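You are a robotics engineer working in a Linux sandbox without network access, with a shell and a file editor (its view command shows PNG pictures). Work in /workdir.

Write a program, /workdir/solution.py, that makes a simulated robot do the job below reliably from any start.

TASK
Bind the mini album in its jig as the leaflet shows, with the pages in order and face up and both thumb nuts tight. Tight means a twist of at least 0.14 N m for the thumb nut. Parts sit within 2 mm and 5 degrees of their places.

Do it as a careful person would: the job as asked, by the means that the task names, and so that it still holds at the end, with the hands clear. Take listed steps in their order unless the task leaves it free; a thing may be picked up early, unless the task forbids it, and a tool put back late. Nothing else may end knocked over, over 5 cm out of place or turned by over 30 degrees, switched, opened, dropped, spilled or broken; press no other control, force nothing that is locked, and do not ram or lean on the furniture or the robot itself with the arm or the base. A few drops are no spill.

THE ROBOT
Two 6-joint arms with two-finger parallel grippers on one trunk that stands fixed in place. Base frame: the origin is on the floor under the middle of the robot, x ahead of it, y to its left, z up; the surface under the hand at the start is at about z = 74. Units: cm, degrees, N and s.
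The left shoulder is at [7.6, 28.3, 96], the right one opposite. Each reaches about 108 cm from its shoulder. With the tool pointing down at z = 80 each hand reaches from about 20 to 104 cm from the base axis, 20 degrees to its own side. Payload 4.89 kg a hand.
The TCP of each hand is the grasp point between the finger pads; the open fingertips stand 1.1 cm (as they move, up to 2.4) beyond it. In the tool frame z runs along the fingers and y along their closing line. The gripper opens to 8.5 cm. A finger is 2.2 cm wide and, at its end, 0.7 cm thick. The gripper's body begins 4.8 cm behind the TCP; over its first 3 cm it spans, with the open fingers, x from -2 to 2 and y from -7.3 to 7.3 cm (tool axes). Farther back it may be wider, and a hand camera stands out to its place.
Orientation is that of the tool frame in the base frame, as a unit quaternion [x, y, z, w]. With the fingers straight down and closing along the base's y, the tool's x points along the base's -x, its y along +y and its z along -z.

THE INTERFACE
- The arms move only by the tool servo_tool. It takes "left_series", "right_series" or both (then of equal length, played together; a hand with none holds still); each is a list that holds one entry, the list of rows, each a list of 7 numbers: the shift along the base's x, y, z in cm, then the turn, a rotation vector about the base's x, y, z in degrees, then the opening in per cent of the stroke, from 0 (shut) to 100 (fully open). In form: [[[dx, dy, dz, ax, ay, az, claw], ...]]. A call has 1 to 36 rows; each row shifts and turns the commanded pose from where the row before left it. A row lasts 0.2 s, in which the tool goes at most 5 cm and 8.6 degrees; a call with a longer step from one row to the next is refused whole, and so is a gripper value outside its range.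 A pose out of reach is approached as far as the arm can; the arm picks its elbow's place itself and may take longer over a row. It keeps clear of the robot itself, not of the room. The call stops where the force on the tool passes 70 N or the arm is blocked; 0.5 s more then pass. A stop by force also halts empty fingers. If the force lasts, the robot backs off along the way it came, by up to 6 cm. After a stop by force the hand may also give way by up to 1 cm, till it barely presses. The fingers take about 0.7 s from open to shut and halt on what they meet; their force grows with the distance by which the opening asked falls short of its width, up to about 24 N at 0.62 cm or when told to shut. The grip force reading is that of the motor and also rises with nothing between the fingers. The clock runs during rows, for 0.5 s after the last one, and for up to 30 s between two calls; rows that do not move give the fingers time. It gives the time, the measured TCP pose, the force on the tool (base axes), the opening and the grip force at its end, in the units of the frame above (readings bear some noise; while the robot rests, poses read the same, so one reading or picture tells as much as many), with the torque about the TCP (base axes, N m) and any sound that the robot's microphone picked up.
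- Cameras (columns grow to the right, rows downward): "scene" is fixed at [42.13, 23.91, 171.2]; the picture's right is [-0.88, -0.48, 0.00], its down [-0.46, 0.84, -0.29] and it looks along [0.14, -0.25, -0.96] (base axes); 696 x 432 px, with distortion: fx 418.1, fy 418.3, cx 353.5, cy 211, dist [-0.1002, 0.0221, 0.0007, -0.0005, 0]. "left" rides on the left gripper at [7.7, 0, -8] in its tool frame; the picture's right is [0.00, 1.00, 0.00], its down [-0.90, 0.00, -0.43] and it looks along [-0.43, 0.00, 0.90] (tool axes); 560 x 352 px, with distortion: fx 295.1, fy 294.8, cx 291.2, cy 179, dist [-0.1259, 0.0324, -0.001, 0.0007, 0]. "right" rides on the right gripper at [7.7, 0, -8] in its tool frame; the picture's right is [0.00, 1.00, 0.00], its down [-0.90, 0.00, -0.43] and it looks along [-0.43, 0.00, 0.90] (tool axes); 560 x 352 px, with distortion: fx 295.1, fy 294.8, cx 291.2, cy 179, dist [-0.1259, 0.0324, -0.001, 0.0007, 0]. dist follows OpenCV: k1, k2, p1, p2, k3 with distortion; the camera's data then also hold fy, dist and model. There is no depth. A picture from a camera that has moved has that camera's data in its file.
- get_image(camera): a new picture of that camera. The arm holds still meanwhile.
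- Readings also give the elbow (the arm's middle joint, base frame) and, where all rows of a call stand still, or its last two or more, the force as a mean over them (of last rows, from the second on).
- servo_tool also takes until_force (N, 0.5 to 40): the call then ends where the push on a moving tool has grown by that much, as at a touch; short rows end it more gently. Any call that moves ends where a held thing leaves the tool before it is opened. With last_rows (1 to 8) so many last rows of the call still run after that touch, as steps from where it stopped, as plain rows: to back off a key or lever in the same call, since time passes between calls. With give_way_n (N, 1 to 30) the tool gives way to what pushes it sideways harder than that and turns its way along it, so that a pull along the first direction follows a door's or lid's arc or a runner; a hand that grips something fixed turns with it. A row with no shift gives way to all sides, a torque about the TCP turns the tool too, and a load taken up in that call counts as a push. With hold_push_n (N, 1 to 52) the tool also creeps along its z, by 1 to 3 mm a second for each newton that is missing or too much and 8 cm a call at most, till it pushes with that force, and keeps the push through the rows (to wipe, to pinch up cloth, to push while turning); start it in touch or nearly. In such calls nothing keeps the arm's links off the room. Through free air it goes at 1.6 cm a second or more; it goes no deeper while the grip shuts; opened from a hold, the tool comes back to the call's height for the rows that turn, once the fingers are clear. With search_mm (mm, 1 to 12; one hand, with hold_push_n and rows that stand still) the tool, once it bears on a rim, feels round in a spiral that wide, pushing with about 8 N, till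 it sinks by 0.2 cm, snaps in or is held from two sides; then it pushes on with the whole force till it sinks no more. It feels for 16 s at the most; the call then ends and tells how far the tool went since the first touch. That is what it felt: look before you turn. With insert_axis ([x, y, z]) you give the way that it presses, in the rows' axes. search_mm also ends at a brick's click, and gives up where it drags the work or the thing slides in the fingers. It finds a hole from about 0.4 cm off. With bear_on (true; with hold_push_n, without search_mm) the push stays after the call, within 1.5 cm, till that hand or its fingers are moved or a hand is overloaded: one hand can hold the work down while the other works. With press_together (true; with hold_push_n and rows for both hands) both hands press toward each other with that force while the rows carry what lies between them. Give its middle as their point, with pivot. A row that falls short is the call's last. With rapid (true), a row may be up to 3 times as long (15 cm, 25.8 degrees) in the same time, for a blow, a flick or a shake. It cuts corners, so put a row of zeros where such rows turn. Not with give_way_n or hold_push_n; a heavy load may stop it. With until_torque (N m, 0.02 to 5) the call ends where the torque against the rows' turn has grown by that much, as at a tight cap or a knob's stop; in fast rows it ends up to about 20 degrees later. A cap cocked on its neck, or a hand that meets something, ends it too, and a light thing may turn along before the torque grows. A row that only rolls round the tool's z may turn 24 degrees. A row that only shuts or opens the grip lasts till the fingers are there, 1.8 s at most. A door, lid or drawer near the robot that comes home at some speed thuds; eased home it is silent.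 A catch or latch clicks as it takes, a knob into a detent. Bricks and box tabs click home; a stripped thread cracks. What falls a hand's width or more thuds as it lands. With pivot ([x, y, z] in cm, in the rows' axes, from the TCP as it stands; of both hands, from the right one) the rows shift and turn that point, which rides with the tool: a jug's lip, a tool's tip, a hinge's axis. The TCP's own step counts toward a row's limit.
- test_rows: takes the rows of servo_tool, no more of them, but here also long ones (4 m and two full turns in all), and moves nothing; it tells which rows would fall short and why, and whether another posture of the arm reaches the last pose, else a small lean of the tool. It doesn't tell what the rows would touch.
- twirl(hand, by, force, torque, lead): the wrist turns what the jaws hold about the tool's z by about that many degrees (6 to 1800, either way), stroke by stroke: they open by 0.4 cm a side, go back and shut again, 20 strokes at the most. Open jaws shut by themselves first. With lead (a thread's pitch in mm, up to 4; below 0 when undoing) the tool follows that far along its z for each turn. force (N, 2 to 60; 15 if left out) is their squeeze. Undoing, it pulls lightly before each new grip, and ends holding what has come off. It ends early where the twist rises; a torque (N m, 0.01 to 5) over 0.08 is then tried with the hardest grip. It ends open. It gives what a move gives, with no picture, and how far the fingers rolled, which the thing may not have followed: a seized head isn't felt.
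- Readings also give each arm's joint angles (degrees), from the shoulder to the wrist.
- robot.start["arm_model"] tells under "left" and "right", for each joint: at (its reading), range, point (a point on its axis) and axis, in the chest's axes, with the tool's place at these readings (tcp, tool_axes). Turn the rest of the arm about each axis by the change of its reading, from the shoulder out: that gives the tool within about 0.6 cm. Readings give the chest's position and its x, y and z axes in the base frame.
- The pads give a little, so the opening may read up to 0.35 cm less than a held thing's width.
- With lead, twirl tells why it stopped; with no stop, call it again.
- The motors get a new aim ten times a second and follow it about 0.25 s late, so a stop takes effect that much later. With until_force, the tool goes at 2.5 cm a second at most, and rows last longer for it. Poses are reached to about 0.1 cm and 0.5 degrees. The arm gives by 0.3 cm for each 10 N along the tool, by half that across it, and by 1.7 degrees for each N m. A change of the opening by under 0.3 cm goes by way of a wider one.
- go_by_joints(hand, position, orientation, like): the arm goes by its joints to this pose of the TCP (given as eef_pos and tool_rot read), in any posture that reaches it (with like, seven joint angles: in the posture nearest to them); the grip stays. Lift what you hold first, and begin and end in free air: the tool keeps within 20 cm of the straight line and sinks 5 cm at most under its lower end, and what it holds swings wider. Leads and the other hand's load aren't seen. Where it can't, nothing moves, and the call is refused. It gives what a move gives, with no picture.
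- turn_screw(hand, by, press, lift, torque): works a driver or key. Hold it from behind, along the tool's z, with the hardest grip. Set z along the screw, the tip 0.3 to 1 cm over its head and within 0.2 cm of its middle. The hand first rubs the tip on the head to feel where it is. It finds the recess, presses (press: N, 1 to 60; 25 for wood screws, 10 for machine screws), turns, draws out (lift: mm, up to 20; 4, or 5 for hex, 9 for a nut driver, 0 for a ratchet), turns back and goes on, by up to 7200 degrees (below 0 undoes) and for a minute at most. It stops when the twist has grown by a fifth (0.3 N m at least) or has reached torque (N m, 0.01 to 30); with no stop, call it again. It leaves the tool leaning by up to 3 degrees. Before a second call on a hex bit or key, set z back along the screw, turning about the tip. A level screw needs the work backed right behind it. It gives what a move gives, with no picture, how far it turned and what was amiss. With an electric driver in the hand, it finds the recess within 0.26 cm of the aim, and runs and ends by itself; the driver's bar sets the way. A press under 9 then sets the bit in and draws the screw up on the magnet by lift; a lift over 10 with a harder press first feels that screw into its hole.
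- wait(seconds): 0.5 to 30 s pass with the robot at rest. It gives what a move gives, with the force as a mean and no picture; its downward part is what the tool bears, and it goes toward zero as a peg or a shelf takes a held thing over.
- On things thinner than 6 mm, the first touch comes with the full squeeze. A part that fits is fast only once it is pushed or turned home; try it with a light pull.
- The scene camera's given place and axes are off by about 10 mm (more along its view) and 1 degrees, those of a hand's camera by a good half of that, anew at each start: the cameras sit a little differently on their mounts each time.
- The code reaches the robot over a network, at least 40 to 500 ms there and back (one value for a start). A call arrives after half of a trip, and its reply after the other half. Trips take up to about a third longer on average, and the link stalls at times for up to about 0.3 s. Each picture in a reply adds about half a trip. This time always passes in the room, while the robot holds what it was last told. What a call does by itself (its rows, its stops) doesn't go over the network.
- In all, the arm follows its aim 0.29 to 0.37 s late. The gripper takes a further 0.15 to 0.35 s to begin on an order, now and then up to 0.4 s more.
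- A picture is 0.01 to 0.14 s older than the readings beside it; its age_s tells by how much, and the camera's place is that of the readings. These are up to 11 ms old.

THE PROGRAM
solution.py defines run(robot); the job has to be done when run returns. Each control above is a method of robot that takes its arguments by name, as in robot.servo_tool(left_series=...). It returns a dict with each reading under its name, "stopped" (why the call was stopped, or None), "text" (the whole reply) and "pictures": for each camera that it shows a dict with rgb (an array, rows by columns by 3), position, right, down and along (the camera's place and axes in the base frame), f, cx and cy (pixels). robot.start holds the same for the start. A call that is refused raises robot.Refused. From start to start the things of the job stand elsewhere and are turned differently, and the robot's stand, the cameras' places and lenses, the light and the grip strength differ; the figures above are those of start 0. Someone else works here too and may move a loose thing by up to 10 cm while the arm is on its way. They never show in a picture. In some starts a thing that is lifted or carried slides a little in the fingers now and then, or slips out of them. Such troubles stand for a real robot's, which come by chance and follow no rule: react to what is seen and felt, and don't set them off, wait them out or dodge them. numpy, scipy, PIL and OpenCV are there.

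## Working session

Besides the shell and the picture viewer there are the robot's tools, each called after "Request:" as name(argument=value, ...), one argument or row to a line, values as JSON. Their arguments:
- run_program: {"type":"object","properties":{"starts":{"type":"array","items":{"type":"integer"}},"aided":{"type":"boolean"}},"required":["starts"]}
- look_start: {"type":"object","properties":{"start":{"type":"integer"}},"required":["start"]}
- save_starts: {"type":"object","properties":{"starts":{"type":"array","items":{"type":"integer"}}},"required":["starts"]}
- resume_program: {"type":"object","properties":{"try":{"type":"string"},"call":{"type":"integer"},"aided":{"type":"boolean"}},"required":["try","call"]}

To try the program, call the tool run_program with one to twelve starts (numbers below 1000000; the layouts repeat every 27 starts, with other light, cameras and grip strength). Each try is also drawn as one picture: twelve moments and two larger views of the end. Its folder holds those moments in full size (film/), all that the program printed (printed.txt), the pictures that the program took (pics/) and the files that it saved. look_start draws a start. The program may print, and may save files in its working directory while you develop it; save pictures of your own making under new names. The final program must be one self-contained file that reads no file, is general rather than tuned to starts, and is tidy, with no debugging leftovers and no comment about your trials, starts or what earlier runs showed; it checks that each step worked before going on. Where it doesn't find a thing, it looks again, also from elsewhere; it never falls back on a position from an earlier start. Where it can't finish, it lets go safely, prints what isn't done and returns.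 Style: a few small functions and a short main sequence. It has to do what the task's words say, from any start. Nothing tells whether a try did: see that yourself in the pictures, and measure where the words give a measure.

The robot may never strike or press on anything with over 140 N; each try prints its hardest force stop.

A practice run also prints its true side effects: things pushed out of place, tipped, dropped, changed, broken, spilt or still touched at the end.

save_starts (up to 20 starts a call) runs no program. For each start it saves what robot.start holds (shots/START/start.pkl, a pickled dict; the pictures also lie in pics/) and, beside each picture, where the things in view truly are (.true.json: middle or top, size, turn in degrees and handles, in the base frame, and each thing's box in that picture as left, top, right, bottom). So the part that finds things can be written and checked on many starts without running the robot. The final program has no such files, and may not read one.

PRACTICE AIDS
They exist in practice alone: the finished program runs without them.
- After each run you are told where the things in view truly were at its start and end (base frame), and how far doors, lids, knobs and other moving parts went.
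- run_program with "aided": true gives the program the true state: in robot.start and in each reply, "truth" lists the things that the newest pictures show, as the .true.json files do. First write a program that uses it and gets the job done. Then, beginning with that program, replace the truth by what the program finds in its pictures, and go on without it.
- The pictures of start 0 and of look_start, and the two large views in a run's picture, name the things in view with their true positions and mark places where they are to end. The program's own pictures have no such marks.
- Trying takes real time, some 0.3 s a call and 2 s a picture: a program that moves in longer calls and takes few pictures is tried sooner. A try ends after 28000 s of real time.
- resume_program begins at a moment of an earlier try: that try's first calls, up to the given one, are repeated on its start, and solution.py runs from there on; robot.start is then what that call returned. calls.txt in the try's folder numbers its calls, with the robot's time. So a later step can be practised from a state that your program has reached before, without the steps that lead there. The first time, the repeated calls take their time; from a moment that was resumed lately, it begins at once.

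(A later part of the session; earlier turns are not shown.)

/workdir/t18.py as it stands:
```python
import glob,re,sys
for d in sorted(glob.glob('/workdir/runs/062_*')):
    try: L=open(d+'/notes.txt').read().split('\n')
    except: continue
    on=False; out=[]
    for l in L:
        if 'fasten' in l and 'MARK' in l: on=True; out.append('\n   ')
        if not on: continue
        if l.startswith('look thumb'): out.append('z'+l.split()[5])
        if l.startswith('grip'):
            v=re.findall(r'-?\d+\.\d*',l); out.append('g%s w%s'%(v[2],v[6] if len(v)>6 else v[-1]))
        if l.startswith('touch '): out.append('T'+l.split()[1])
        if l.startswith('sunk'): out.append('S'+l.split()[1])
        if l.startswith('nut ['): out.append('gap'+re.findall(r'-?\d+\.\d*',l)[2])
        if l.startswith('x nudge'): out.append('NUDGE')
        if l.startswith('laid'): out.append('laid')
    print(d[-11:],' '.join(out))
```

Request:
run_program(
  starts=[80,82,87,88,89,90,91,92,93,95,96,97],
)

```text
start 80: the program ran to its end; ended at 605 s after 335 calls; force stops 0; side effects: none; picture: runs/062_start80/film.png
truly, at the start (base frame, cm): album page middle [80.1, -22.9, 75.4], turned -91.0 degrees; spacer strip middle [97.7, 24.9, 75.3], turned -101.0 degrees; album page middle [90.5, 26.3, 75.4], turned -101.0 degrees; spacer strip middle [97.6, -23.1, 75.3], turned -91.0 degrees; album page middle [74.0, 29.4, 75.4], turned -101.0 degrees; spacer strip middle [102.9, -23.2, 75.3], turned -91.0 degrees; album page middle [82.3, 27.8, 75.3], turned -101.0 degrees; album cover middle [89.1, -23.0, 75.3], turned -91.0 degrees; thumb nut middle [76.3, -5.3, 74.7], turned -129.0 degrees; thumb nut middle [71.2, -0.6, 74.7], turned -32.0 degrees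; ribbed rest middle [85.1, 27.3, 74.6], turned -101.0 degrees; album back board middle [86.1, 3.0, 76.8], turned -90.0 degrees; ribbed rest middle [91.1, -23.1, 74.6], turned -91.0 degrees
truly, at the end (base frame, cm): album page middle [86.2, 2.9, 75.7], turned -89.0 degrees; album page middle [86.2, 3.0, 76.2], turned -89.0 degrees; album page middle [86.2, 3.0, 76.7], turned -89.0 degrees; album cover middle [86.1, 3.0, 77.4], turned -90.0 degrees; thumb nut middle [88.0, -0.8, 78.2], turned -168.0 degrees; thumb nut middle [88.0, 6.8, 78.2], turned -17.0 degrees; ribbed rest middle [85.1, 27.3, 74.6], turned -101.0 degrees; clock tower middle [76.7, -64.0, 76.0], turned -90.0 degrees
The album is bound and both thumb nuts are tight.

start 82: the program ran to its end; ended at 619 s after 346 calls; force stops 0; side effects: none; picture: runs/062_start82/film.png
truly, at the start (base frame, cm): album page middle [73.8, -18.6, 75.4], turned -90.0 degrees; spacer strip middle [97.8, 34.1, 75.3], turned -74.0 degrees; album page middle [90.8, 32.0, 75.4], turned -74.0 degrees; spacer strip middle [91.3, -18.5, 75.3], turned -90.0 degrees; album page middle [74.7, 27.3, 75.4], turned -74.0 degrees; spacer strip middle [96.6, -18.5, 75.3], turned -90.0 degrees; album page middle [82.8, 29.7, 75.3], turned -74.0 degrees; album cover middle [82.8, -18.6, 75.3], turned -90.0 degrees; thumb nut middle [98.6, 4.9, 74.7], turned -148.0 degrees; thumb nut middle [65.8, -7.3, 74.7], turned 1.0 degrees; album back board middle [81.1, 3.0, 76.8], turned -90.0 degrees; ribbed rest middle [84.8, -18.5, 74.6], turned -90.0 degrees; ribbed rest middle [85.5, 30.5, 74.6], turned -74.0 degrees
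truly, at the end (base frame, cm): album page middle [81.2, 3.0, 75.7], turned -90.0 degrees; album page middle [81.2, 3.0, 76.2], turned -89.0 degrees; album page middle [81.2, 3.0, 76.7], turned -90.0 degrees; album cover middle [81.1, 2.9, 77.4], turned -90.0 degrees; thumb nut middle [83.0, -0.8, 78.2], turned 161.0 degrees; thumb nut middle [83.0, 6.8, 78.2], turned 22.0 degrees; clock tower middle [71.7, -64.0, 76.0], turned -90.0 degrees; ribbed rest middle [85.5, 30.5, 74.6], turned -74.0 degrees; ribbed rest middle [84.8, -18.5, 74.6], turned -90.0 degrees; house roof middle [83.7, -60.5, 77.9], turned -90.0 degrees
The album is bound and both thumb nuts are tight.

start 87: the program ran to its end; ended at 698 s after 347 calls; force stops 0; side effects: none; picture: runs/062_start87/film.png
truly, at the start (base frame, cm): album page middle [68.1, -17.2, 75.4], turned -92.0 degrees; spacer strip middle [92.1, 25.9, 75.3], turned -87.0 degrees; album page middle [84.9, 25.5, 75.4], turned -87.0 degrees; spacer strip middle [85.6, -17.7, 75.3], turned -92.0 degrees; album page middle [68.1, 24.6, 75.4], turned -87.0 degrees; spacer strip middle [90.9, -17.8, 75.3], turned -92.0 degrees; album page middle [76.5, 25.1, 75.3], turned -87.0 degrees; album cover middle [77.1, -17.4, 75.3], turned -92.0 degrees; thumb nut middle [99.2, 19.3, 74.7], turned -105.0 degrees; thumb nut middle [90.2, 8.7, 74.7], turned 109.0 degrees; ribbed rest middle [79.1, -17.5, 74.6], turned -92.0 degrees; album back board middle [81.1, 3.0, 76.8], turned -90.0 degrees; ribbed rest middle [79.4, 25.2, 74.6], turned -87.0 degrees
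truly, at the end (base frame, cm): album page middle [81.2, 3.0, 75.7], turned -90.0 degrees; album page middle [81.2, 3.0, 76.2], turned -90.0 degrees; album page middle [81.2, 2.9, 76.7], turned -90.0 degrees; album cover middle [81.1, 3.0, 77.4], turned -89.0 degrees; thumb nut middle [83.0, 6.8, 78.2], turned -105.0 degrees; thumb nut middle [83.0, -0.8, 78.2], turned 118.0 degrees; ribbed rest middle [79.4, 25.2, 74.6], turned -87.0 degrees; ribbed rest middle [79.1, -17.5, 74.6], turned -92.0 degrees; clock tower middle [71.7, -64.0, 76.0], turned -90.0 degrees; house roof middle [83.7, -60.5, 77.9], turned -90.0 degrees
The album is bound and both thumb nuts are tight.

start 88: the program ran to its end; ended at 725 s after 478 calls; force stops 0; side effects: none; picture: runs/062_start88/film.png
truly, at the start (base frame, cm): album page middle [66.5, -18.6, 75.4], turned -84.0 degrees; spacer strip middle [90.6, 33.3, 75.3], turned -87.0 degrees; album page middle [83.3, 32.9, 75.4], turned -87.0 degrees; spacer strip middle [83.9, -16.9, 75.3], turned -84.0 degrees; album page middle [66.5, 32.2, 75.4], turned -87.0 degrees; spacer strip middle [89.2, -16.4, 75.3], turned -84.0 degrees; album page middle [74.9, 32.6, 75.3], turned -87.0 degrees; album cover middle [75.5, -17.8, 75.3], turned -84.0 degrees; thumb nut middle [94.5, 0.7, 74.7], turned -48.0 degrees; thumb nut middle [92.6, 19.4, 74.7], turned -42.0 degrees; ribbed rest middle [77.5, -17.6, 74.6], turned -84.0 degrees; album back board middle [76.1, 8.0, 76.8], turned -90.0 degrees; ribbed rest middle [77.8, 32.7, 74.6], turned -87.0 degrees
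truly, at the end (base frame, cm): album page middle [76.2, 7.9, 75.7], turned -90.0 degrees; album page middle [76.2, 8.0, 76.2], turned -89.0 degrees; album page middle [76.2, 8.0, 76.7], turned -89.0 degrees; album cover middle [76.1, 8.0, 77.4], turned -89.0 degrees; thumb nut middle [78.0, 4.2, 78.2], turned -11.0 degrees; thumb nut middle [78.0, 11.8, 78.2], turned -48.0 degrees; clock tower middle [66.7, -59.0, 76.0], turned -90.0 degrees; ribbed rest middle [77.8, 32.7, 74.6], turned -87.0 degrees; house roof middle [78.7, -55.5, 77.9], turned -90.0 degrees; ribbed rest middle [77.5, -17.6, 74.6], turned -84.0 degrees; tower spire middle [65.2, -67.5, 76.5], turned -90.0 degrees; album back board middle [76.1, 8.0, 76.8], turned -90.0 degrees
The album is bound and both thumb nuts are tight.

start 89: the program ran to its end; ended at 745 s after 344 calls; force stops 0; side effects: none; picture: runs/062_start89/film.png
truly, at the start (base frame, cm): album page middle [72.5, -22.2, 75.4], turned -81.0 degrees; spacer strip middle [92.7, 26.4, 75.3], turned -83.0 degrees; album page middle [85.4, 25.5, 75.4], turned -83.0 degrees; spacer strip middle [89.8, -19.5, 75.3], turned -81.0 degrees; album page middle [68.7, 23.5, 75.4], turned -83.0 degrees; spacer strip middle [95.0, -18.6, 75.3], turned -81.0 degrees; album page middle [77.1, 24.5, 75.3], turned -83.0 degrees; album cover middle [81.4, -20.8, 75.3], turned -81.0 degrees; thumb nut middle [58.1, -12.2, 74.7], turned 44.0 degrees; thumb nut middle [68.6, 12.2, 74.7], turned -85.0 degrees; album back board middle [76.1, -2.0, 76.8], turned -90.0 degrees; ribbed rest middle [83.3, -20.5, 74.6], turned -81.0 degrees
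truly, at the end (base frame, cm): album page middle [76.2, -2.0, 75.7], turned -89.0 degrees; album page middle [76.2, -2.0, 76.2], turned -89.0 degrees; album page middle [76.2, -2.0, 76.7], turned -89.0 degrees; album cover middle [76.1, -2.0, 77.4], turned -89.0 degrees; thumb nut middle [78.0, -5.8, 78.2], turned 13.0 degrees; thumb nut middle [78.0, 1.8, 78.2], turned -80.0 degrees; ribbed rest middle [80.0, 24.9, 74.6], turned -83.0 degrees; ribbed rest middle [83.3, -20.5, 74.6], turned -81.0 degrees; clock tower middle [66.7, -69.0, 76.0], turned -90.0 degrees; house roof middle [78.7, -65.5, 77.9], turned -90.0 degrees
The album is bound and both thumb nuts are tight.

start 90: the program ran to its end; ended at 774 s after 357 calls; force stops 0; side effects: none; picture: runs/062_start90/film.png
truly, at the start (base frame, cm): album page middle [61.8, -25.1, 75.4], turned -88.0 degrees; spacer strip middle [89.5, 28.9, 75.3], turned -92.0 degrees; album page middle [82.2, 29.1, 75.4], turned -92.0 degrees; spacer strip middle [79.3, -24.5, 75.3], turned -88.0 degrees; album page middle [65.4, 29.7, 75.4], turned -92.0 degrees; spacer strip middle [84.6, -24.3, 75.3], turned -88.0 degrees; album page middle [73.8, 29.4, 75.3], turned -92.0 degrees; album cover middle [70.8, -24.8, 75.3], turned -88.0 degrees; thumb nut middle [53.8, 25.6, 74.7], turned -79.0 degrees; thumb nut middle [57.6, -8.8, 74.7], turned 43.0 degrees; ribbed rest middle [76.7, 29.3, 74.6], turned -92.0 degrees; ribbed rest middle [72.8, -24.7, 74.6], turned -88.0 degrees; album back board middle [71.1, 3.0, 76.8], turned -90.0 degrees
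truly, at the end (base frame, cm): album page middle [71.2, 3.0, 75.7], turned -90.0 degrees; album page middle [71.2, 3.0, 76.2], turned -89.0 degrees; album page middle [71.2, 3.0, 76.7], turned -90.0 degrees; album cover middle [71.1, 3.0, 77.4], turned -90.0 degrees; thumb nut middle [73.0, 6.8, 78.2], turned -83.0 degrees; thumb nut middle [73.0, -0.8, 78.2], turned -6.0 degrees; ribbed rest middle [72.8, -24.7, 74.6], turned -88.0 degrees; ribbed rest middle [76.7, 29.3, 74.6], turned -92.0 degrees; clock tower middle [61.7, -64.0, 76.0], turned -90.0 degrees; house roof middle [73.7, -60.5, 77.9], turned -90.0 degrees; tower spire middle [60.2, -72.5, 76.5], turned -90.0 degrees; album back board middle [71.1, 3.0, 76.8], turned -90.0 degrees
The album is bound and both thumb nuts are tight.

start 91: the program ran to its end; ended at 652 s after 343 calls; force stops 0; side effects: none; picture: runs/062_start91/film.png
truly, at the start (base frame, cm): album page middle [72.9, -26.2, 75.4], turned -75.0 degrees; spacer strip middle [94.0, 20.2, 75.3], turned -104.0 degrees; album page middle [86.9, 22.0, 75.4], turned -104.0 degrees; spacer strip middle [89.8, -21.8, 75.3], turned -75.0 degrees; album page middle [70.7, 26.2, 75.4], turned -104.0 degrees; spacer strip middle [95.0, -20.4, 75.3], turned -75.0 degrees; album page middle [78.8, 24.1, 75.3], turned -104.0 degrees; album cover middle [81.6, -23.9, 75.3], turned -75.0 degrees; thumb nut middle [92.9, 7.4, 74.7], turned -83.0 degrees; thumb nut middle [62.5, -0.6, 74.7], turned -16.0 degrees; ribbed rest middle [83.5, -23.4, 74.6], turned -75.0 degrees; ribbed rest middle [81.6, 23.4, 74.6], turned -104.0 degrees
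truly, at the end (base frame, cm): album page middle [76.2, 3.0, 75.7], turned -89.0 degrees; album page middle [76.2, 3.0, 76.2], turned -90.0 degrees; album page middle [76.2, 3.0, 76.7], turned -89.0 degrees; album cover middle [76.1, 3.0, 77.4], turned -89.0 degrees; thumb nut middle [78.0, 6.8, 78.2], turned -83.0 degrees; thumb nut middle [78.0, -0.8, 78.2], turned -68.0 degrees; clock tower middle [66.7, -64.0, 76.0], turned -90.0 degrees; ribbed rest middle [81.6, 23.4, 74.6], turned -104.0 degrees; ribbed rest middle [83.5, -23.4, 74.6], turned -75.0 degrees; house roof middle [78.7, -60.5, 77.9], turned -90.0 degrees; tower spire middle [65.2, -72.5, 76.5], turned -90.0 degrees
The album is bound and both thumb nuts are tight.

start 92: the program ran to its end; ended at 683 s after 349 calls; force stops 0; side effects: none; picture: runs/062_start92/film.png
truly, at the start (base frame, cm): album page middle [73.9, -31.2, 75.4], turned -77.0 degrees; spacer strip middle [96.5, 20.8, 75.3], turned -90.0 degrees; album page middle [89.2, 20.8, 75.4], turned -90.0 degrees; spacer strip middle [91.0, -27.4, 75.3], turned -77.0 degrees; album page middle [72.4, 20.8, 75.4], turned -90.0 degrees; spacer strip middle [96.2, -26.2, 75.3], turned -77.0 degrees; album page middle [80.8, 20.8, 75.3], turned -90.0 degrees; album cover middle [82.7, -29.2, 75.3], turned -77.0 degrees; thumb nut middle [66.1, -7.1, 74.7], turned -101.0 degrees; thumb nut middle [91.9, 0.0, 74.7], turned 69.0 degrees; ribbed rest middle [83.7, 20.8, 74.6], turned -90.0 degrees
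truly, at the end (base frame, cm): album page middle [81.2, -2.0, 75.7], turned -90.0 degrees; album page middle [81.2, -2.0, 76.2], turned -90.0 degrees; album page middle [81.2, -2.0, 76.7], turned -90.0 degrees; album cover middle [81.1, -2.0, 77.4], turned -90.0 degrees; thumb nut middle [83.0, -5.8, 78.2], turned -153.0 degrees; thumb nut middle [83.0, 1.8, 78.2], turned 31.0 degrees; ribbed rest middle [84.7, -28.8, 74.6], turned -77.0 degrees; ribbed rest middle [83.7, 20.8, 74.6], turned -90.0 degrees; clock tower middle [71.7, -69.0, 76.0], turned -90.0 degrees
The album is bound and both thumb nuts are tight.

start 93: the program ran to its end; ended at 634 s after 332 calls; force stops 0; side effects: none; picture: runs/062_start93/film.png
truly, at the start (base frame, cm): album page middle [74.0, -19.1, 75.4], turned -88.0 degrees; spacer strip middle [88.9, 27.2, 75.3], turned -106.0 degrees; album page middle [81.9, 29.3, 75.4], turned -106.0 degrees; spacer strip middle [91.5, -18.4, 75.3], turned -88.0 degrees; album page middle [65.8, 34.0, 75.4], turned -106.0 degrees; spacer strip middle [96.8, -18.2, 75.3], turned -88.0 degrees; album page middle [73.9, 31.6, 75.3], turned -106.0 degrees; album cover middle [83.0, -18.8, 75.3], turned -88.0 degrees; thumb nut middle [89.7, 8.5, 74.7], turned -54.0 degrees; thumb nut middle [64.1, 3.5, 74.7], turned 176.0 degrees; ribbed rest middle [76.7, 30.8, 74.6], turned -106.0 degrees; album back board middle [76.1, 3.0, 76.8], turned -90.0 degrees
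truly, at the end (base frame, cm): album page middle [76.2, 2.9, 75.7], turned -90.0 degrees; album page middle [76.2, 3.0, 76.2], turned -90.0 degrees; album page middle [76.2, 3.0, 76.7], turned -90.0 degrees; album cover middle [76.1, 2.9, 77.4], turned -90.0 degrees; thumb nut middle [78.0, 6.8, 78.2], turned -50.0 degrees; thumb nut middle [78.0, -0.8, 78.2], turned -166.0 degrees; ribbed rest middle [76.7, 30.8, 74.6], turned -106.0 degrees; clock tower middle [66.7, -64.0, 76.0], turned -90.0 degrees; house roof middle [78.7, -60.5, 77.9], turned -90.0 degrees; ribbed rest middle [85.0, -18.7, 74.6], turned -88.0 degrees; tower spire middle [65.2, -72.5, 76.5], turned -90.0 degrees
The album is bound and both thumb nuts are tight.

start 95: the program ran to its end; ended at 706 s after 366 calls; force stops 0; side effects: none; picture: runs/062_start95/film.png
truly, at the start (base frame, cm): album page middle [70.0, -18.0, 75.4], turned -95.0 degrees; spacer strip middle [97.6, 32.3, 75.3], turned -81.0 degrees; album page middle [90.4, 31.1, 75.4], turned -81.0 degrees; spacer strip middle [87.4, -19.6, 75.3], turned -95.0 degrees; album page middle [73.8, 28.4, 75.4], turned -81.0 degrees; spacer strip middle [92.7, -20.1, 75.3], turned -95.0 degrees; album page middle [82.1, 29.8, 75.3], turned -81.0 degrees; album cover middle [79.0, -18.8, 75.3], turned -95.0 degrees; thumb nut middle [99.6, 7.1, 74.7], turned -111.0 degrees; thumb nut middle [62.3, -3.2, 74.7], turned -19.0 degrees; ribbed rest middle [81.0, -19.0, 74.6], turned -95.0 degrees; ribbed rest middle [84.9, 30.2, 74.6], turned -81.0 degrees; album back board middle [81.1, 3.0, 76.8], turned -90.0 degrees
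truly, at the end (base frame, cm): album page middle [81.2, 3.0, 75.7], turned -90.0 degrees; album page middle [81.2, 3.0, 76.2], turned -90.0 degrees; album page middle [81.2, 3.0, 76.7], turned -89.0 degrees; album cover middle [81.1, 3.0, 77.4], turned -90.0 degrees; thumb nut middle [83.0, 6.8, 78.2], turned -112.0 degrees; thumb nut middle [83.0, -0.8, 78.2], turned -40.0 degrees; ribbed rest middle [84.9, 30.2, 74.6], turned -81.0 degrees; clock tower middle [71.7, -64.0, 76.0], turned -90.0 degrees; ribbed rest middle [81.0, -19.0, 74.6], turned -95.0 degrees; house roof middle [83.7, -60.5, 77.9], turned -90.0 degrees
The album is bound and both thumb nuts are tight.

start 96: the program ran to its end; ended at 607 s after 328 calls; force stops 0; side effects: none; picture: runs/062_start96/film.png
truly, at the start (base frame, cm): album page middle [74.2, -33.6, 75.4], turned -64.0 degrees; spacer strip middle [103.2, 24.6, 75.3], turned -94.0 degrees; album page middle [95.9, 25.1, 75.4], turned -94.0 degrees; spacer strip middle [90.0, -26.1, 75.3], turned -64.0 degrees; album page middle [79.1, 26.4, 75.4], turned -94.0 degrees; spacer strip middle [94.7, -23.8, 75.3], turned -64.0 degrees; album page middle [87.5, 25.8, 75.3], turned -94.0 degrees; album cover middle [82.3, -29.7, 75.3], turned -64.0 degrees; thumb nut middle [79.8, 10.8, 74.7], turned -28.0 degrees; thumb nut middle [68.2, -2.4, 74.7], turned 89.0 degrees; album back board middle [86.1, -2.0, 76.8], turned -90.0 degrees; ribbed rest middle [84.1, -28.9, 74.6], turned -64.0 degrees; ribbed rest middle [90.4, 25.5, 74.6], turned -94.0 degrees
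truly, at the end (base frame, cm): album page middle [86.2, -2.1, 75.7], turned -89.0 degrees; album page middle [86.2, -2.1, 76.2], turned -90.0 degrees; album page middle [86.2, -2.0, 76.7], turned -90.0 degrees; album cover middle [86.1, -2.1, 77.4], turned -89.0 degrees; thumb nut middle [88.0, 1.8, 78.2], turned -26.0 degrees; thumb nut middle [88.0, -5.8, 78.2], turned 57.0 degrees; ribbed rest middle [84.1, -28.9, 74.6], turned -64.0 degrees
The album is bound and both thumb nuts are tight.

start 97: the program ran to its end; ended at 1002 s after 425 calls; force stops 0; side effects: none; picture: runs/062_start97/film.png
truly, at the start (base frame, cm): album page middle [72.8, -21.7, 75.4], turned -109.0 degrees; spacer strip middle [103.8, 28.5, 75.3], turned -82.0 degrees; album page middle [96.5, 27.4, 75.4], turned -82.0 degrees; spacer strip middle [89.3, -27.5, 75.3], turned -109.0 degrees; album page middle [79.9, 25.0, 75.4], turned -82.0 degrees; spacer strip middle [94.3, -29.3, 75.3], turned -109.0 degrees; album page middle [88.2, 26.2, 75.3], turned -82.0 degrees; album cover middle [81.3, -24.7, 75.3], turned -109.0 degrees; thumb nut middle [73.4, -5.7, 74.7], turned 146.0 degrees; thumb nut middle [95.7, 6.0, 74.7], turned 44.0 degrees; ribbed rest middle [91.1, 26.6, 74.6], turned -82.0 degrees; album back board middle [86.1, 3.0, 76.8], turned -90.0 degrees
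truly, at the end (base frame, cm): album page middle [86.1, 3.1, 75.7], turned -90.0 degrees; album page middle [86.1, 3.0, 76.2], turned -90.0 degrees; album page middle [86.1, 3.0, 76.7], turned -90.0 degrees; album cover middle [86.1, 3.1, 77.4], turned -90.0 degrees; thumb nut middle [88.0, -0.8, 78.2], turned 95.0 degrees; thumb nut middle [88.0, 6.8, 78.2], turned 89.0 degrees; ribbed rest middle [83.2, -25.3, 74.6], turned -109.0 degrees; clock tower middle [76.7, -64.0, 76.0], turned -90.0 degrees
The album is bound and both thumb nuts are tight.
```

```bash
cd /workdir; for r in runs/062_*; do echo "${r: -2}: $(grep -h 'TROUBLE\|SHORT\|x reseat\|x askew\|x ways' $r/notes.txt | cut -c1-70 | tr '\n' ';')"; done; sed -i 's/06\*_/062_/' t18.py; python3 t18.py | grep -A2 "start88\|start97" | cut -c1-260; grep MARK runs/062_start88/notes.txt | cut -c1-40 | tr '\n' ';'
```

```text
80: 
82: TROUBLE the grip on the thumb nut failed;
87: 
88: TROUBLE the thumb nut does not find the post;
89: 
90: 
91: 
92: 
93: 
95: 
96: 
97: TROUBLE the left arm was stopped on its way: stopped in row 9 (left ha;x ways [0.15 0.15 0.   0.65];x ways [0.15 0.15 0.08 0.64];
062_start88 
    z75.24 g76.69 w2.16 T-0.14 S-0.40 gap0.45 gap0.06 
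    z75.17 g76.78 w2.18 laid z75.39 g76.68 w2.14 T-0.10 T0.12 T0.13 T0.12 T0.13 T0.11 T0.09 T0.12 T0.13 T0.12 T0.10 T0.11 T0.11 T0.12 T0.12 laid z75.28 g76.72 w2.15 T-0.25 S-0.45 gap0.37 gap-0.04
--
062_start97 
    z75.32 g76.93 w2.14 gap0. z75.21 g76.79 w2.06 laid z75.35 g77.01 w2.16 laid z75.31 g76.86 w2.05 laid z74.97 z74.77 g77.02 w2.16 laid z75.24 z75.34 g76.72 w2.18 T-0.40 S-0.41 gap0.42 gap-0.08 
    z75.32 g76.88 w2.17 T-0.40 S-0.42 gap0.42 gap-0.05
MARK 46 add red page t=95 cpu=43;MARK 62 add spacer strip t=124 cpu=44;MARK 85 add yellow page t=159 cpu=44;MARK 104 add spacer strip t=188 cpu=45;MARK 123 add blue page t=220 cpu=46;MARK 145 add spacer strip t=256 cpu=47;MARK 166 add pink page t=288 cpu=47;MARK 185 add cover t=324 cpu=48;MARK 203 fasten 0 t=356 cpu=50;MARK 260 fasten 1 t=465 cpu=51;
```

```bash
cd /workdir; wc -l src/*.py; grep -n "TROUBLE\|stopped" runs/062_start97/notes.txt | head -20; ls runs | tail -15
```

```text
  126 src/a_geom.py
  400 src/b_vision.py
  147 src/c_hand.py
  899 src/d_job.py
   29 src/e_main.py
 1601 total
18:work_down 1.29 [86.06  2.98 79.08] F [0.1 0.2 0.1] w 5.19 stopped in row 8 (right hand): the force on the tool changed by as much as was asked; the 
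26:touch [103.24  28.65  77.31] F [-0.1  0.1  1. ] w 2.85 stopped in row 4 (left hand): the force on the tool changed by as much as was asked; the c
32:work_down 0.45 [87.46  3.32 79.45] F [-0.2  0.5  0.3] w 1.53 stopped in row 8 (left hand): the force on the tool changed by as much as was asked; the c
55:work_down 0.37 [87.86  2.93 79.58] F [ 0.2 -0.1  0.3] w 1.51 stopped in row 7 (right hand): the force on the tool changed by as much as was asked; the 
100:work_down 1.01 [86.09  3.04 79.89] F [ 0.1 -0.3  0. ] w 5.82 stopped in row 4 (right hand): the force on the tool changed by as much as was asked; the 
102:x bed [85.97  3.02 78.78] F [1.  0.4 1.1] w 5.82 stopped in row 4 (right hand): the force on the tool changed by as much as was asked; the 
113:TROUBLE the left arm was stopped on its way: stopped in row 9 (left hand): the held thing left the tool; the commanded pose is now the measured one
121:laid [72.09 10.89 76.29] F [ 0.4  0.  -0.2] w 2.06 stopped in row 7 (left hand): the force on the tool changed by as much as was asked; the c
128:laid [72.23 10.98 76.28] F [ 0.9 -0.1  0.4] w 2.16 stopped in row 7 (left hand): the force on the tool changed by as much as was asked; the c
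134:laid [72.11 10.88 76.27] F [-0.2 -0.1  0.7] w 2.05 stopped in row 7 (left hand): the force on the tool changed by as much as was asked; the c
140:x down 1 [69.66  9.09 76.39] F [-1.1 -0.3 -0.6] w 0.02 stopped in row 13 (left hand): the force on the tool changed by as much as was asked; the 
148:laid [72.13 10.92 76.3 ] F [-0.2 -0.2  1. ] w 2.16 stopped in row 7 (left hand): the force on the tool changed by as much as was asked; the c
153:x down 1 [69.75  9.19 76.39] F [-0.3 -0.6  0.8] w 0.01 stopped in row 12 (left hand): the force on the tool changed by as much as was asked; the 
162:touch -0.40 [88.07  6.79 80.72] F [-0.9 -0.2  0.6] w 2.18 stopped in row 6 (left hand): the force on the tool changed by as much as was asked; the c
173:stroke 7 yaw -111 T [0.0, 0.01, -0.08] t 838 [88.01  6.79 80.29] F [-0.7  0.   0.1] w 2.16 stopped in row 13 (left hand): the torque grew by the amount asked; the commanded pose is 
175:twist -24 -0.14 0 g 35.5 [88.02  6.76 80.26] F [-1.2  1.2  0.4] w 2.14 stopped in row 3 (left hand): the torque grew by the amount asked; the commanded pose is n
186:touch -0.40 [87.93 -0.78 80.88] F [-0.3 -1.   0.3] w 2.17 stopped in row 6 (right hand): the force on the tool changed by as much as was asked; the 
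197:stroke 7 yaw -117 T [-0.01, -0.02, -0.09] t 962 [87.98 -0.88 80.31] F [ 0.5 -0.1 -0.5] w 2.16 stopped in row 13 (right hand): the torque grew by the amount asked; the commanded pose is
198:twist -12 -0.08 0 g 35.7 [87.96 -0.81 80.27] F [1.4 0.4 0.8] w 2.15 stopped in row 4 (right hand): the torque grew by the amount asked; the commanded pose is 
060_start86
060_start94
061_start80
062_start80
062_start82
062_start87
062_start88
062_start89
062_start90
062_start91
062_start92
062_start93
062_start95
062_start96
062_start97
```

```bash
cd /workdir; cat src/c_hand.py
```

```text
# ---------------------------------------------------------------- the arms

STROKE = 8.5
PAN_AXIS, SHOULDER_Z = (6.0, 42.0), 96.0
ARM_LENGTH, WRIST_ASIDE, WRIST_OUT, TOOL_LENGTH = 81.7, 13.3, 10.0, 24.2


class Trouble(Exception):
    """A step did not work."""


class Hand:
    """One arm with its gripper and camera. `tool` is the measured pose and `aim` the commanded one."""

    def __init__(self, robot, side):
        self.robot, self.side = robot, side
        self.sign = 1 if side == "left" else -1
        self.mount, self.gain = CAMERA_MOUNT, 1.0
        self.read(robot.start)
        self.aim, self.opening = self.tool, self.width

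    @property
    def middle_yaw(self):
        return -15 * self.sign

    def read(self, reply):
        rotation = Rotation.from_quat(reply[self.side + "_tool_rot"])
        self.tool = pose(reply[self.side + "_eef_pos"], rotation.as_rotvec(degrees=True))
        self.width = reply[self.side + "_width"]
        self.force = np.array(reply.get(self.side + "_mean force", reply[self.side + "_force"]))
        self.twist = reply[self.side + "_wrist_torque"][2]
        self.stopped = reply["stopped"]
        self.reply = {k: v for k, v in reply.items() if k != "pictures"}

    def look(self):
        shot = Shot(self.robot.get_image(camera=self.side)["pictures"][self.side], self.tool @ self.mount, self.gain)
        shot.tool = self.tool
        shot.hide_fingers(self.width)
        return shot

    def spare_reach(self, tool):
        """By how much the arm could still stretch at this pose."""
        wrist = tool[:3, 3] - TOOL_LENGTH * tool[:3, 2] - (PAN_AXIS[0], self.sign * PAN_AXIS[1], SHOULDER_Z)
        pan = np.arctan2(wrist[1], wrist[0]) + self.sign * np.arcsin(min(1.0, WRIST_ASIDE / np.hypot(*wrist[:2])))
        aside = np.array([-np.sin(pan), np.cos(pan), 0])
        outward = np.cross(tool[:3, 2], aside)
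        end = wrist - aside * (wrist @ aside) - WRIST_OUT * outward / np.linalg.norm(outward)
        return ARM_LENGTH - np.linalg.norm(end)

    def outward(self, place):
        """The level direction from the shoulder to a place."""
        way = place[:2, 3] - (PAN_AXIS[0], self.sign * PAN_AXIS[1])
        return way / np.linalg.norm(way)

    def leaned(self, tool, point, spare=1.0):
        """The pose, leaned about a point away from the shoulder by as little as brings it within reach."""
        x, y = self.outward(tool)
        for angle in range(46):
            trial = turned(tool, (angle * y, -angle * x, 0), point)
            if self.spare_reach(trial) > spare:
                break
        return trial

    def lean_and_yaw(self, tool):
        """An orientation as a lean and a yaw that lies within the range of the wrist."""
        axis = np.cross((0, 0, -1), tool[:3, 2])
        lean = axis / max(np.linalg.norm(axis), 1e-9) * tilt_of(tool)
        yaw = yaw_of(pose(rotvec=-lean) @ tool @ FINGERS_DOWN)
        return np.r_[lean, (yaw - self.middle_yaw + 180) % 360 - 180 + self.middle_yaw]

    def rows(self, start, goal, step):
        first, last = self.lean_and_yaw(start), self.lean_and_yaw(goal)
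        shift = goal[:3, 3] - start[:3, 3]
        count = int(max(np.linalg.norm(shift) / step, np.linalg.norm(last - first) / 7.5)) + 1
        turns = [pose(rotvec=way[:3]) @ level((0, 0, 0), way[3]) for way in np.linspace(first, last, count + 1)]
        claw = float(np.clip(100 * self.opening / STROKE, 0, 100))
        return [[*(shift / count).tolist(), *rotvec_of(b @ inverse(a)).tolist(), claw] for a, b in zip(turns, turns[1:])]

    def send(self, rows, **guard):
        self.read(self.robot.servo_tool(**{self.side + "_series": [rows]}, **guard))

    def move(self, *goals, opening=None, step=4.0, still=0, **guard):
        """Goes through the poses, then rests for `still` rows. Tells whether nothing stopped it."""
        self.opening = self.opening if opening is None else opening
        way = [self.aim, *goals] + [goals[-1] if goals else self.aim] * still
        rows = [row for start, goal in zip(way, way[1:]) for row in self.rows(start, goal, step)]
        for first in range(0, len(rows), 36):
            self.send(rows[first:first + 36], **guard)
            if self.stopped:
                break
        self.aim = self.tool if self.stopped or "hold_push_n" in guard else way[-1]
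        miss = inverse(self.aim) @ self.tool
        if np.linalg.norm(miss[:3, 3]) > 1.2 or np.linalg.norm(rotvec_of(miss)) > 3:
            note("SHORT", P(self.aim), P(self.tool))
            self.aim, self.stopped = self.tool, "it fell short"
        return not self.stopped

    def grip(self, opening):
        return self.move(opening=opening, still=2)

    def circle(self, centre, radius):
        angles = np.linspace(0, 2 * np.pi, 9)
        self.move(*(shifted(centre, (radius * np.cos(angle), radius * np.sin(angle), 0)) for angle in angles), centre)

    def work_down(self, goal):
        """Lowers the hand to a pose. Where it catches, it circles under a light push until it slips on.

        It gives up when what it holds twists or leaves the fingers."""
        width = self.width
        for radius in (0.15, 0.25, 0.15, 0.35, 0.25):
            self.move(goal, step=0.25, until_force=4)
            left = self.tool[2, 3] - goal[2, 3]
            state("work_down %.2f" % left, self)
            if not self.stopped or left < 0.2:
                return True
            if self.width < width - 0.15:
                break
            self.circle(raised(goal, left - 0.2), radius)
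        return False

    def roll(self, yaw, opening, step=23.9, **guard):
        """Sets the grip, then turns the tool about its own axis to a yaw. Tells whether nothing stopped it."""
        self.opening = opening
        angle = self.lean_and_yaw(self.aim)[3] - yaw
        count = int(abs(angle) / step) + 1
        claw = 100 * opening / STROKE
        self.send([[0, 0, 0, 0, 0, 0, claw]] + [[0, 0, 0, *(self.aim[:3, 2] * angle / count).tolist(), claw]] * count, **guard)
        self.aim = self.tool if self.stopped or "hold_push_n" in guard else self.aim @ pose(rotvec=(0, 0, angle))
        return not self.stopped

    def is_empty(self):
        """Whether the fingers, told to squeeze, have met nothing."""
        return self.width < self.opening + (0.25 if self.opening else 0.15)

    def home_in(self, goal, tolerance=0.05):
        """Goes on toward a pose until the readings agree with it; the joints stick by about a millimetre."""
        for _ in range(5):
            error = goal[:3, 3] - self.tool[:3, 3]
            twist = rotvec_of(goal @ inverse(self.tool))
            if np.linalg.norm(error * (1, 1, 0.5)) < tolerance and np.linalg.norm(twist) < 0.4:
                break
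            self.aim = shifted(turned(self.tool, 0.25 * twist, self.tool[:3, 3]), 0.25 * error)
            if not self.move(goal, still=1):
                break
        return np.linalg.norm(goal[:3, 3] - self.tool[:3, 3]) < 0.3
```

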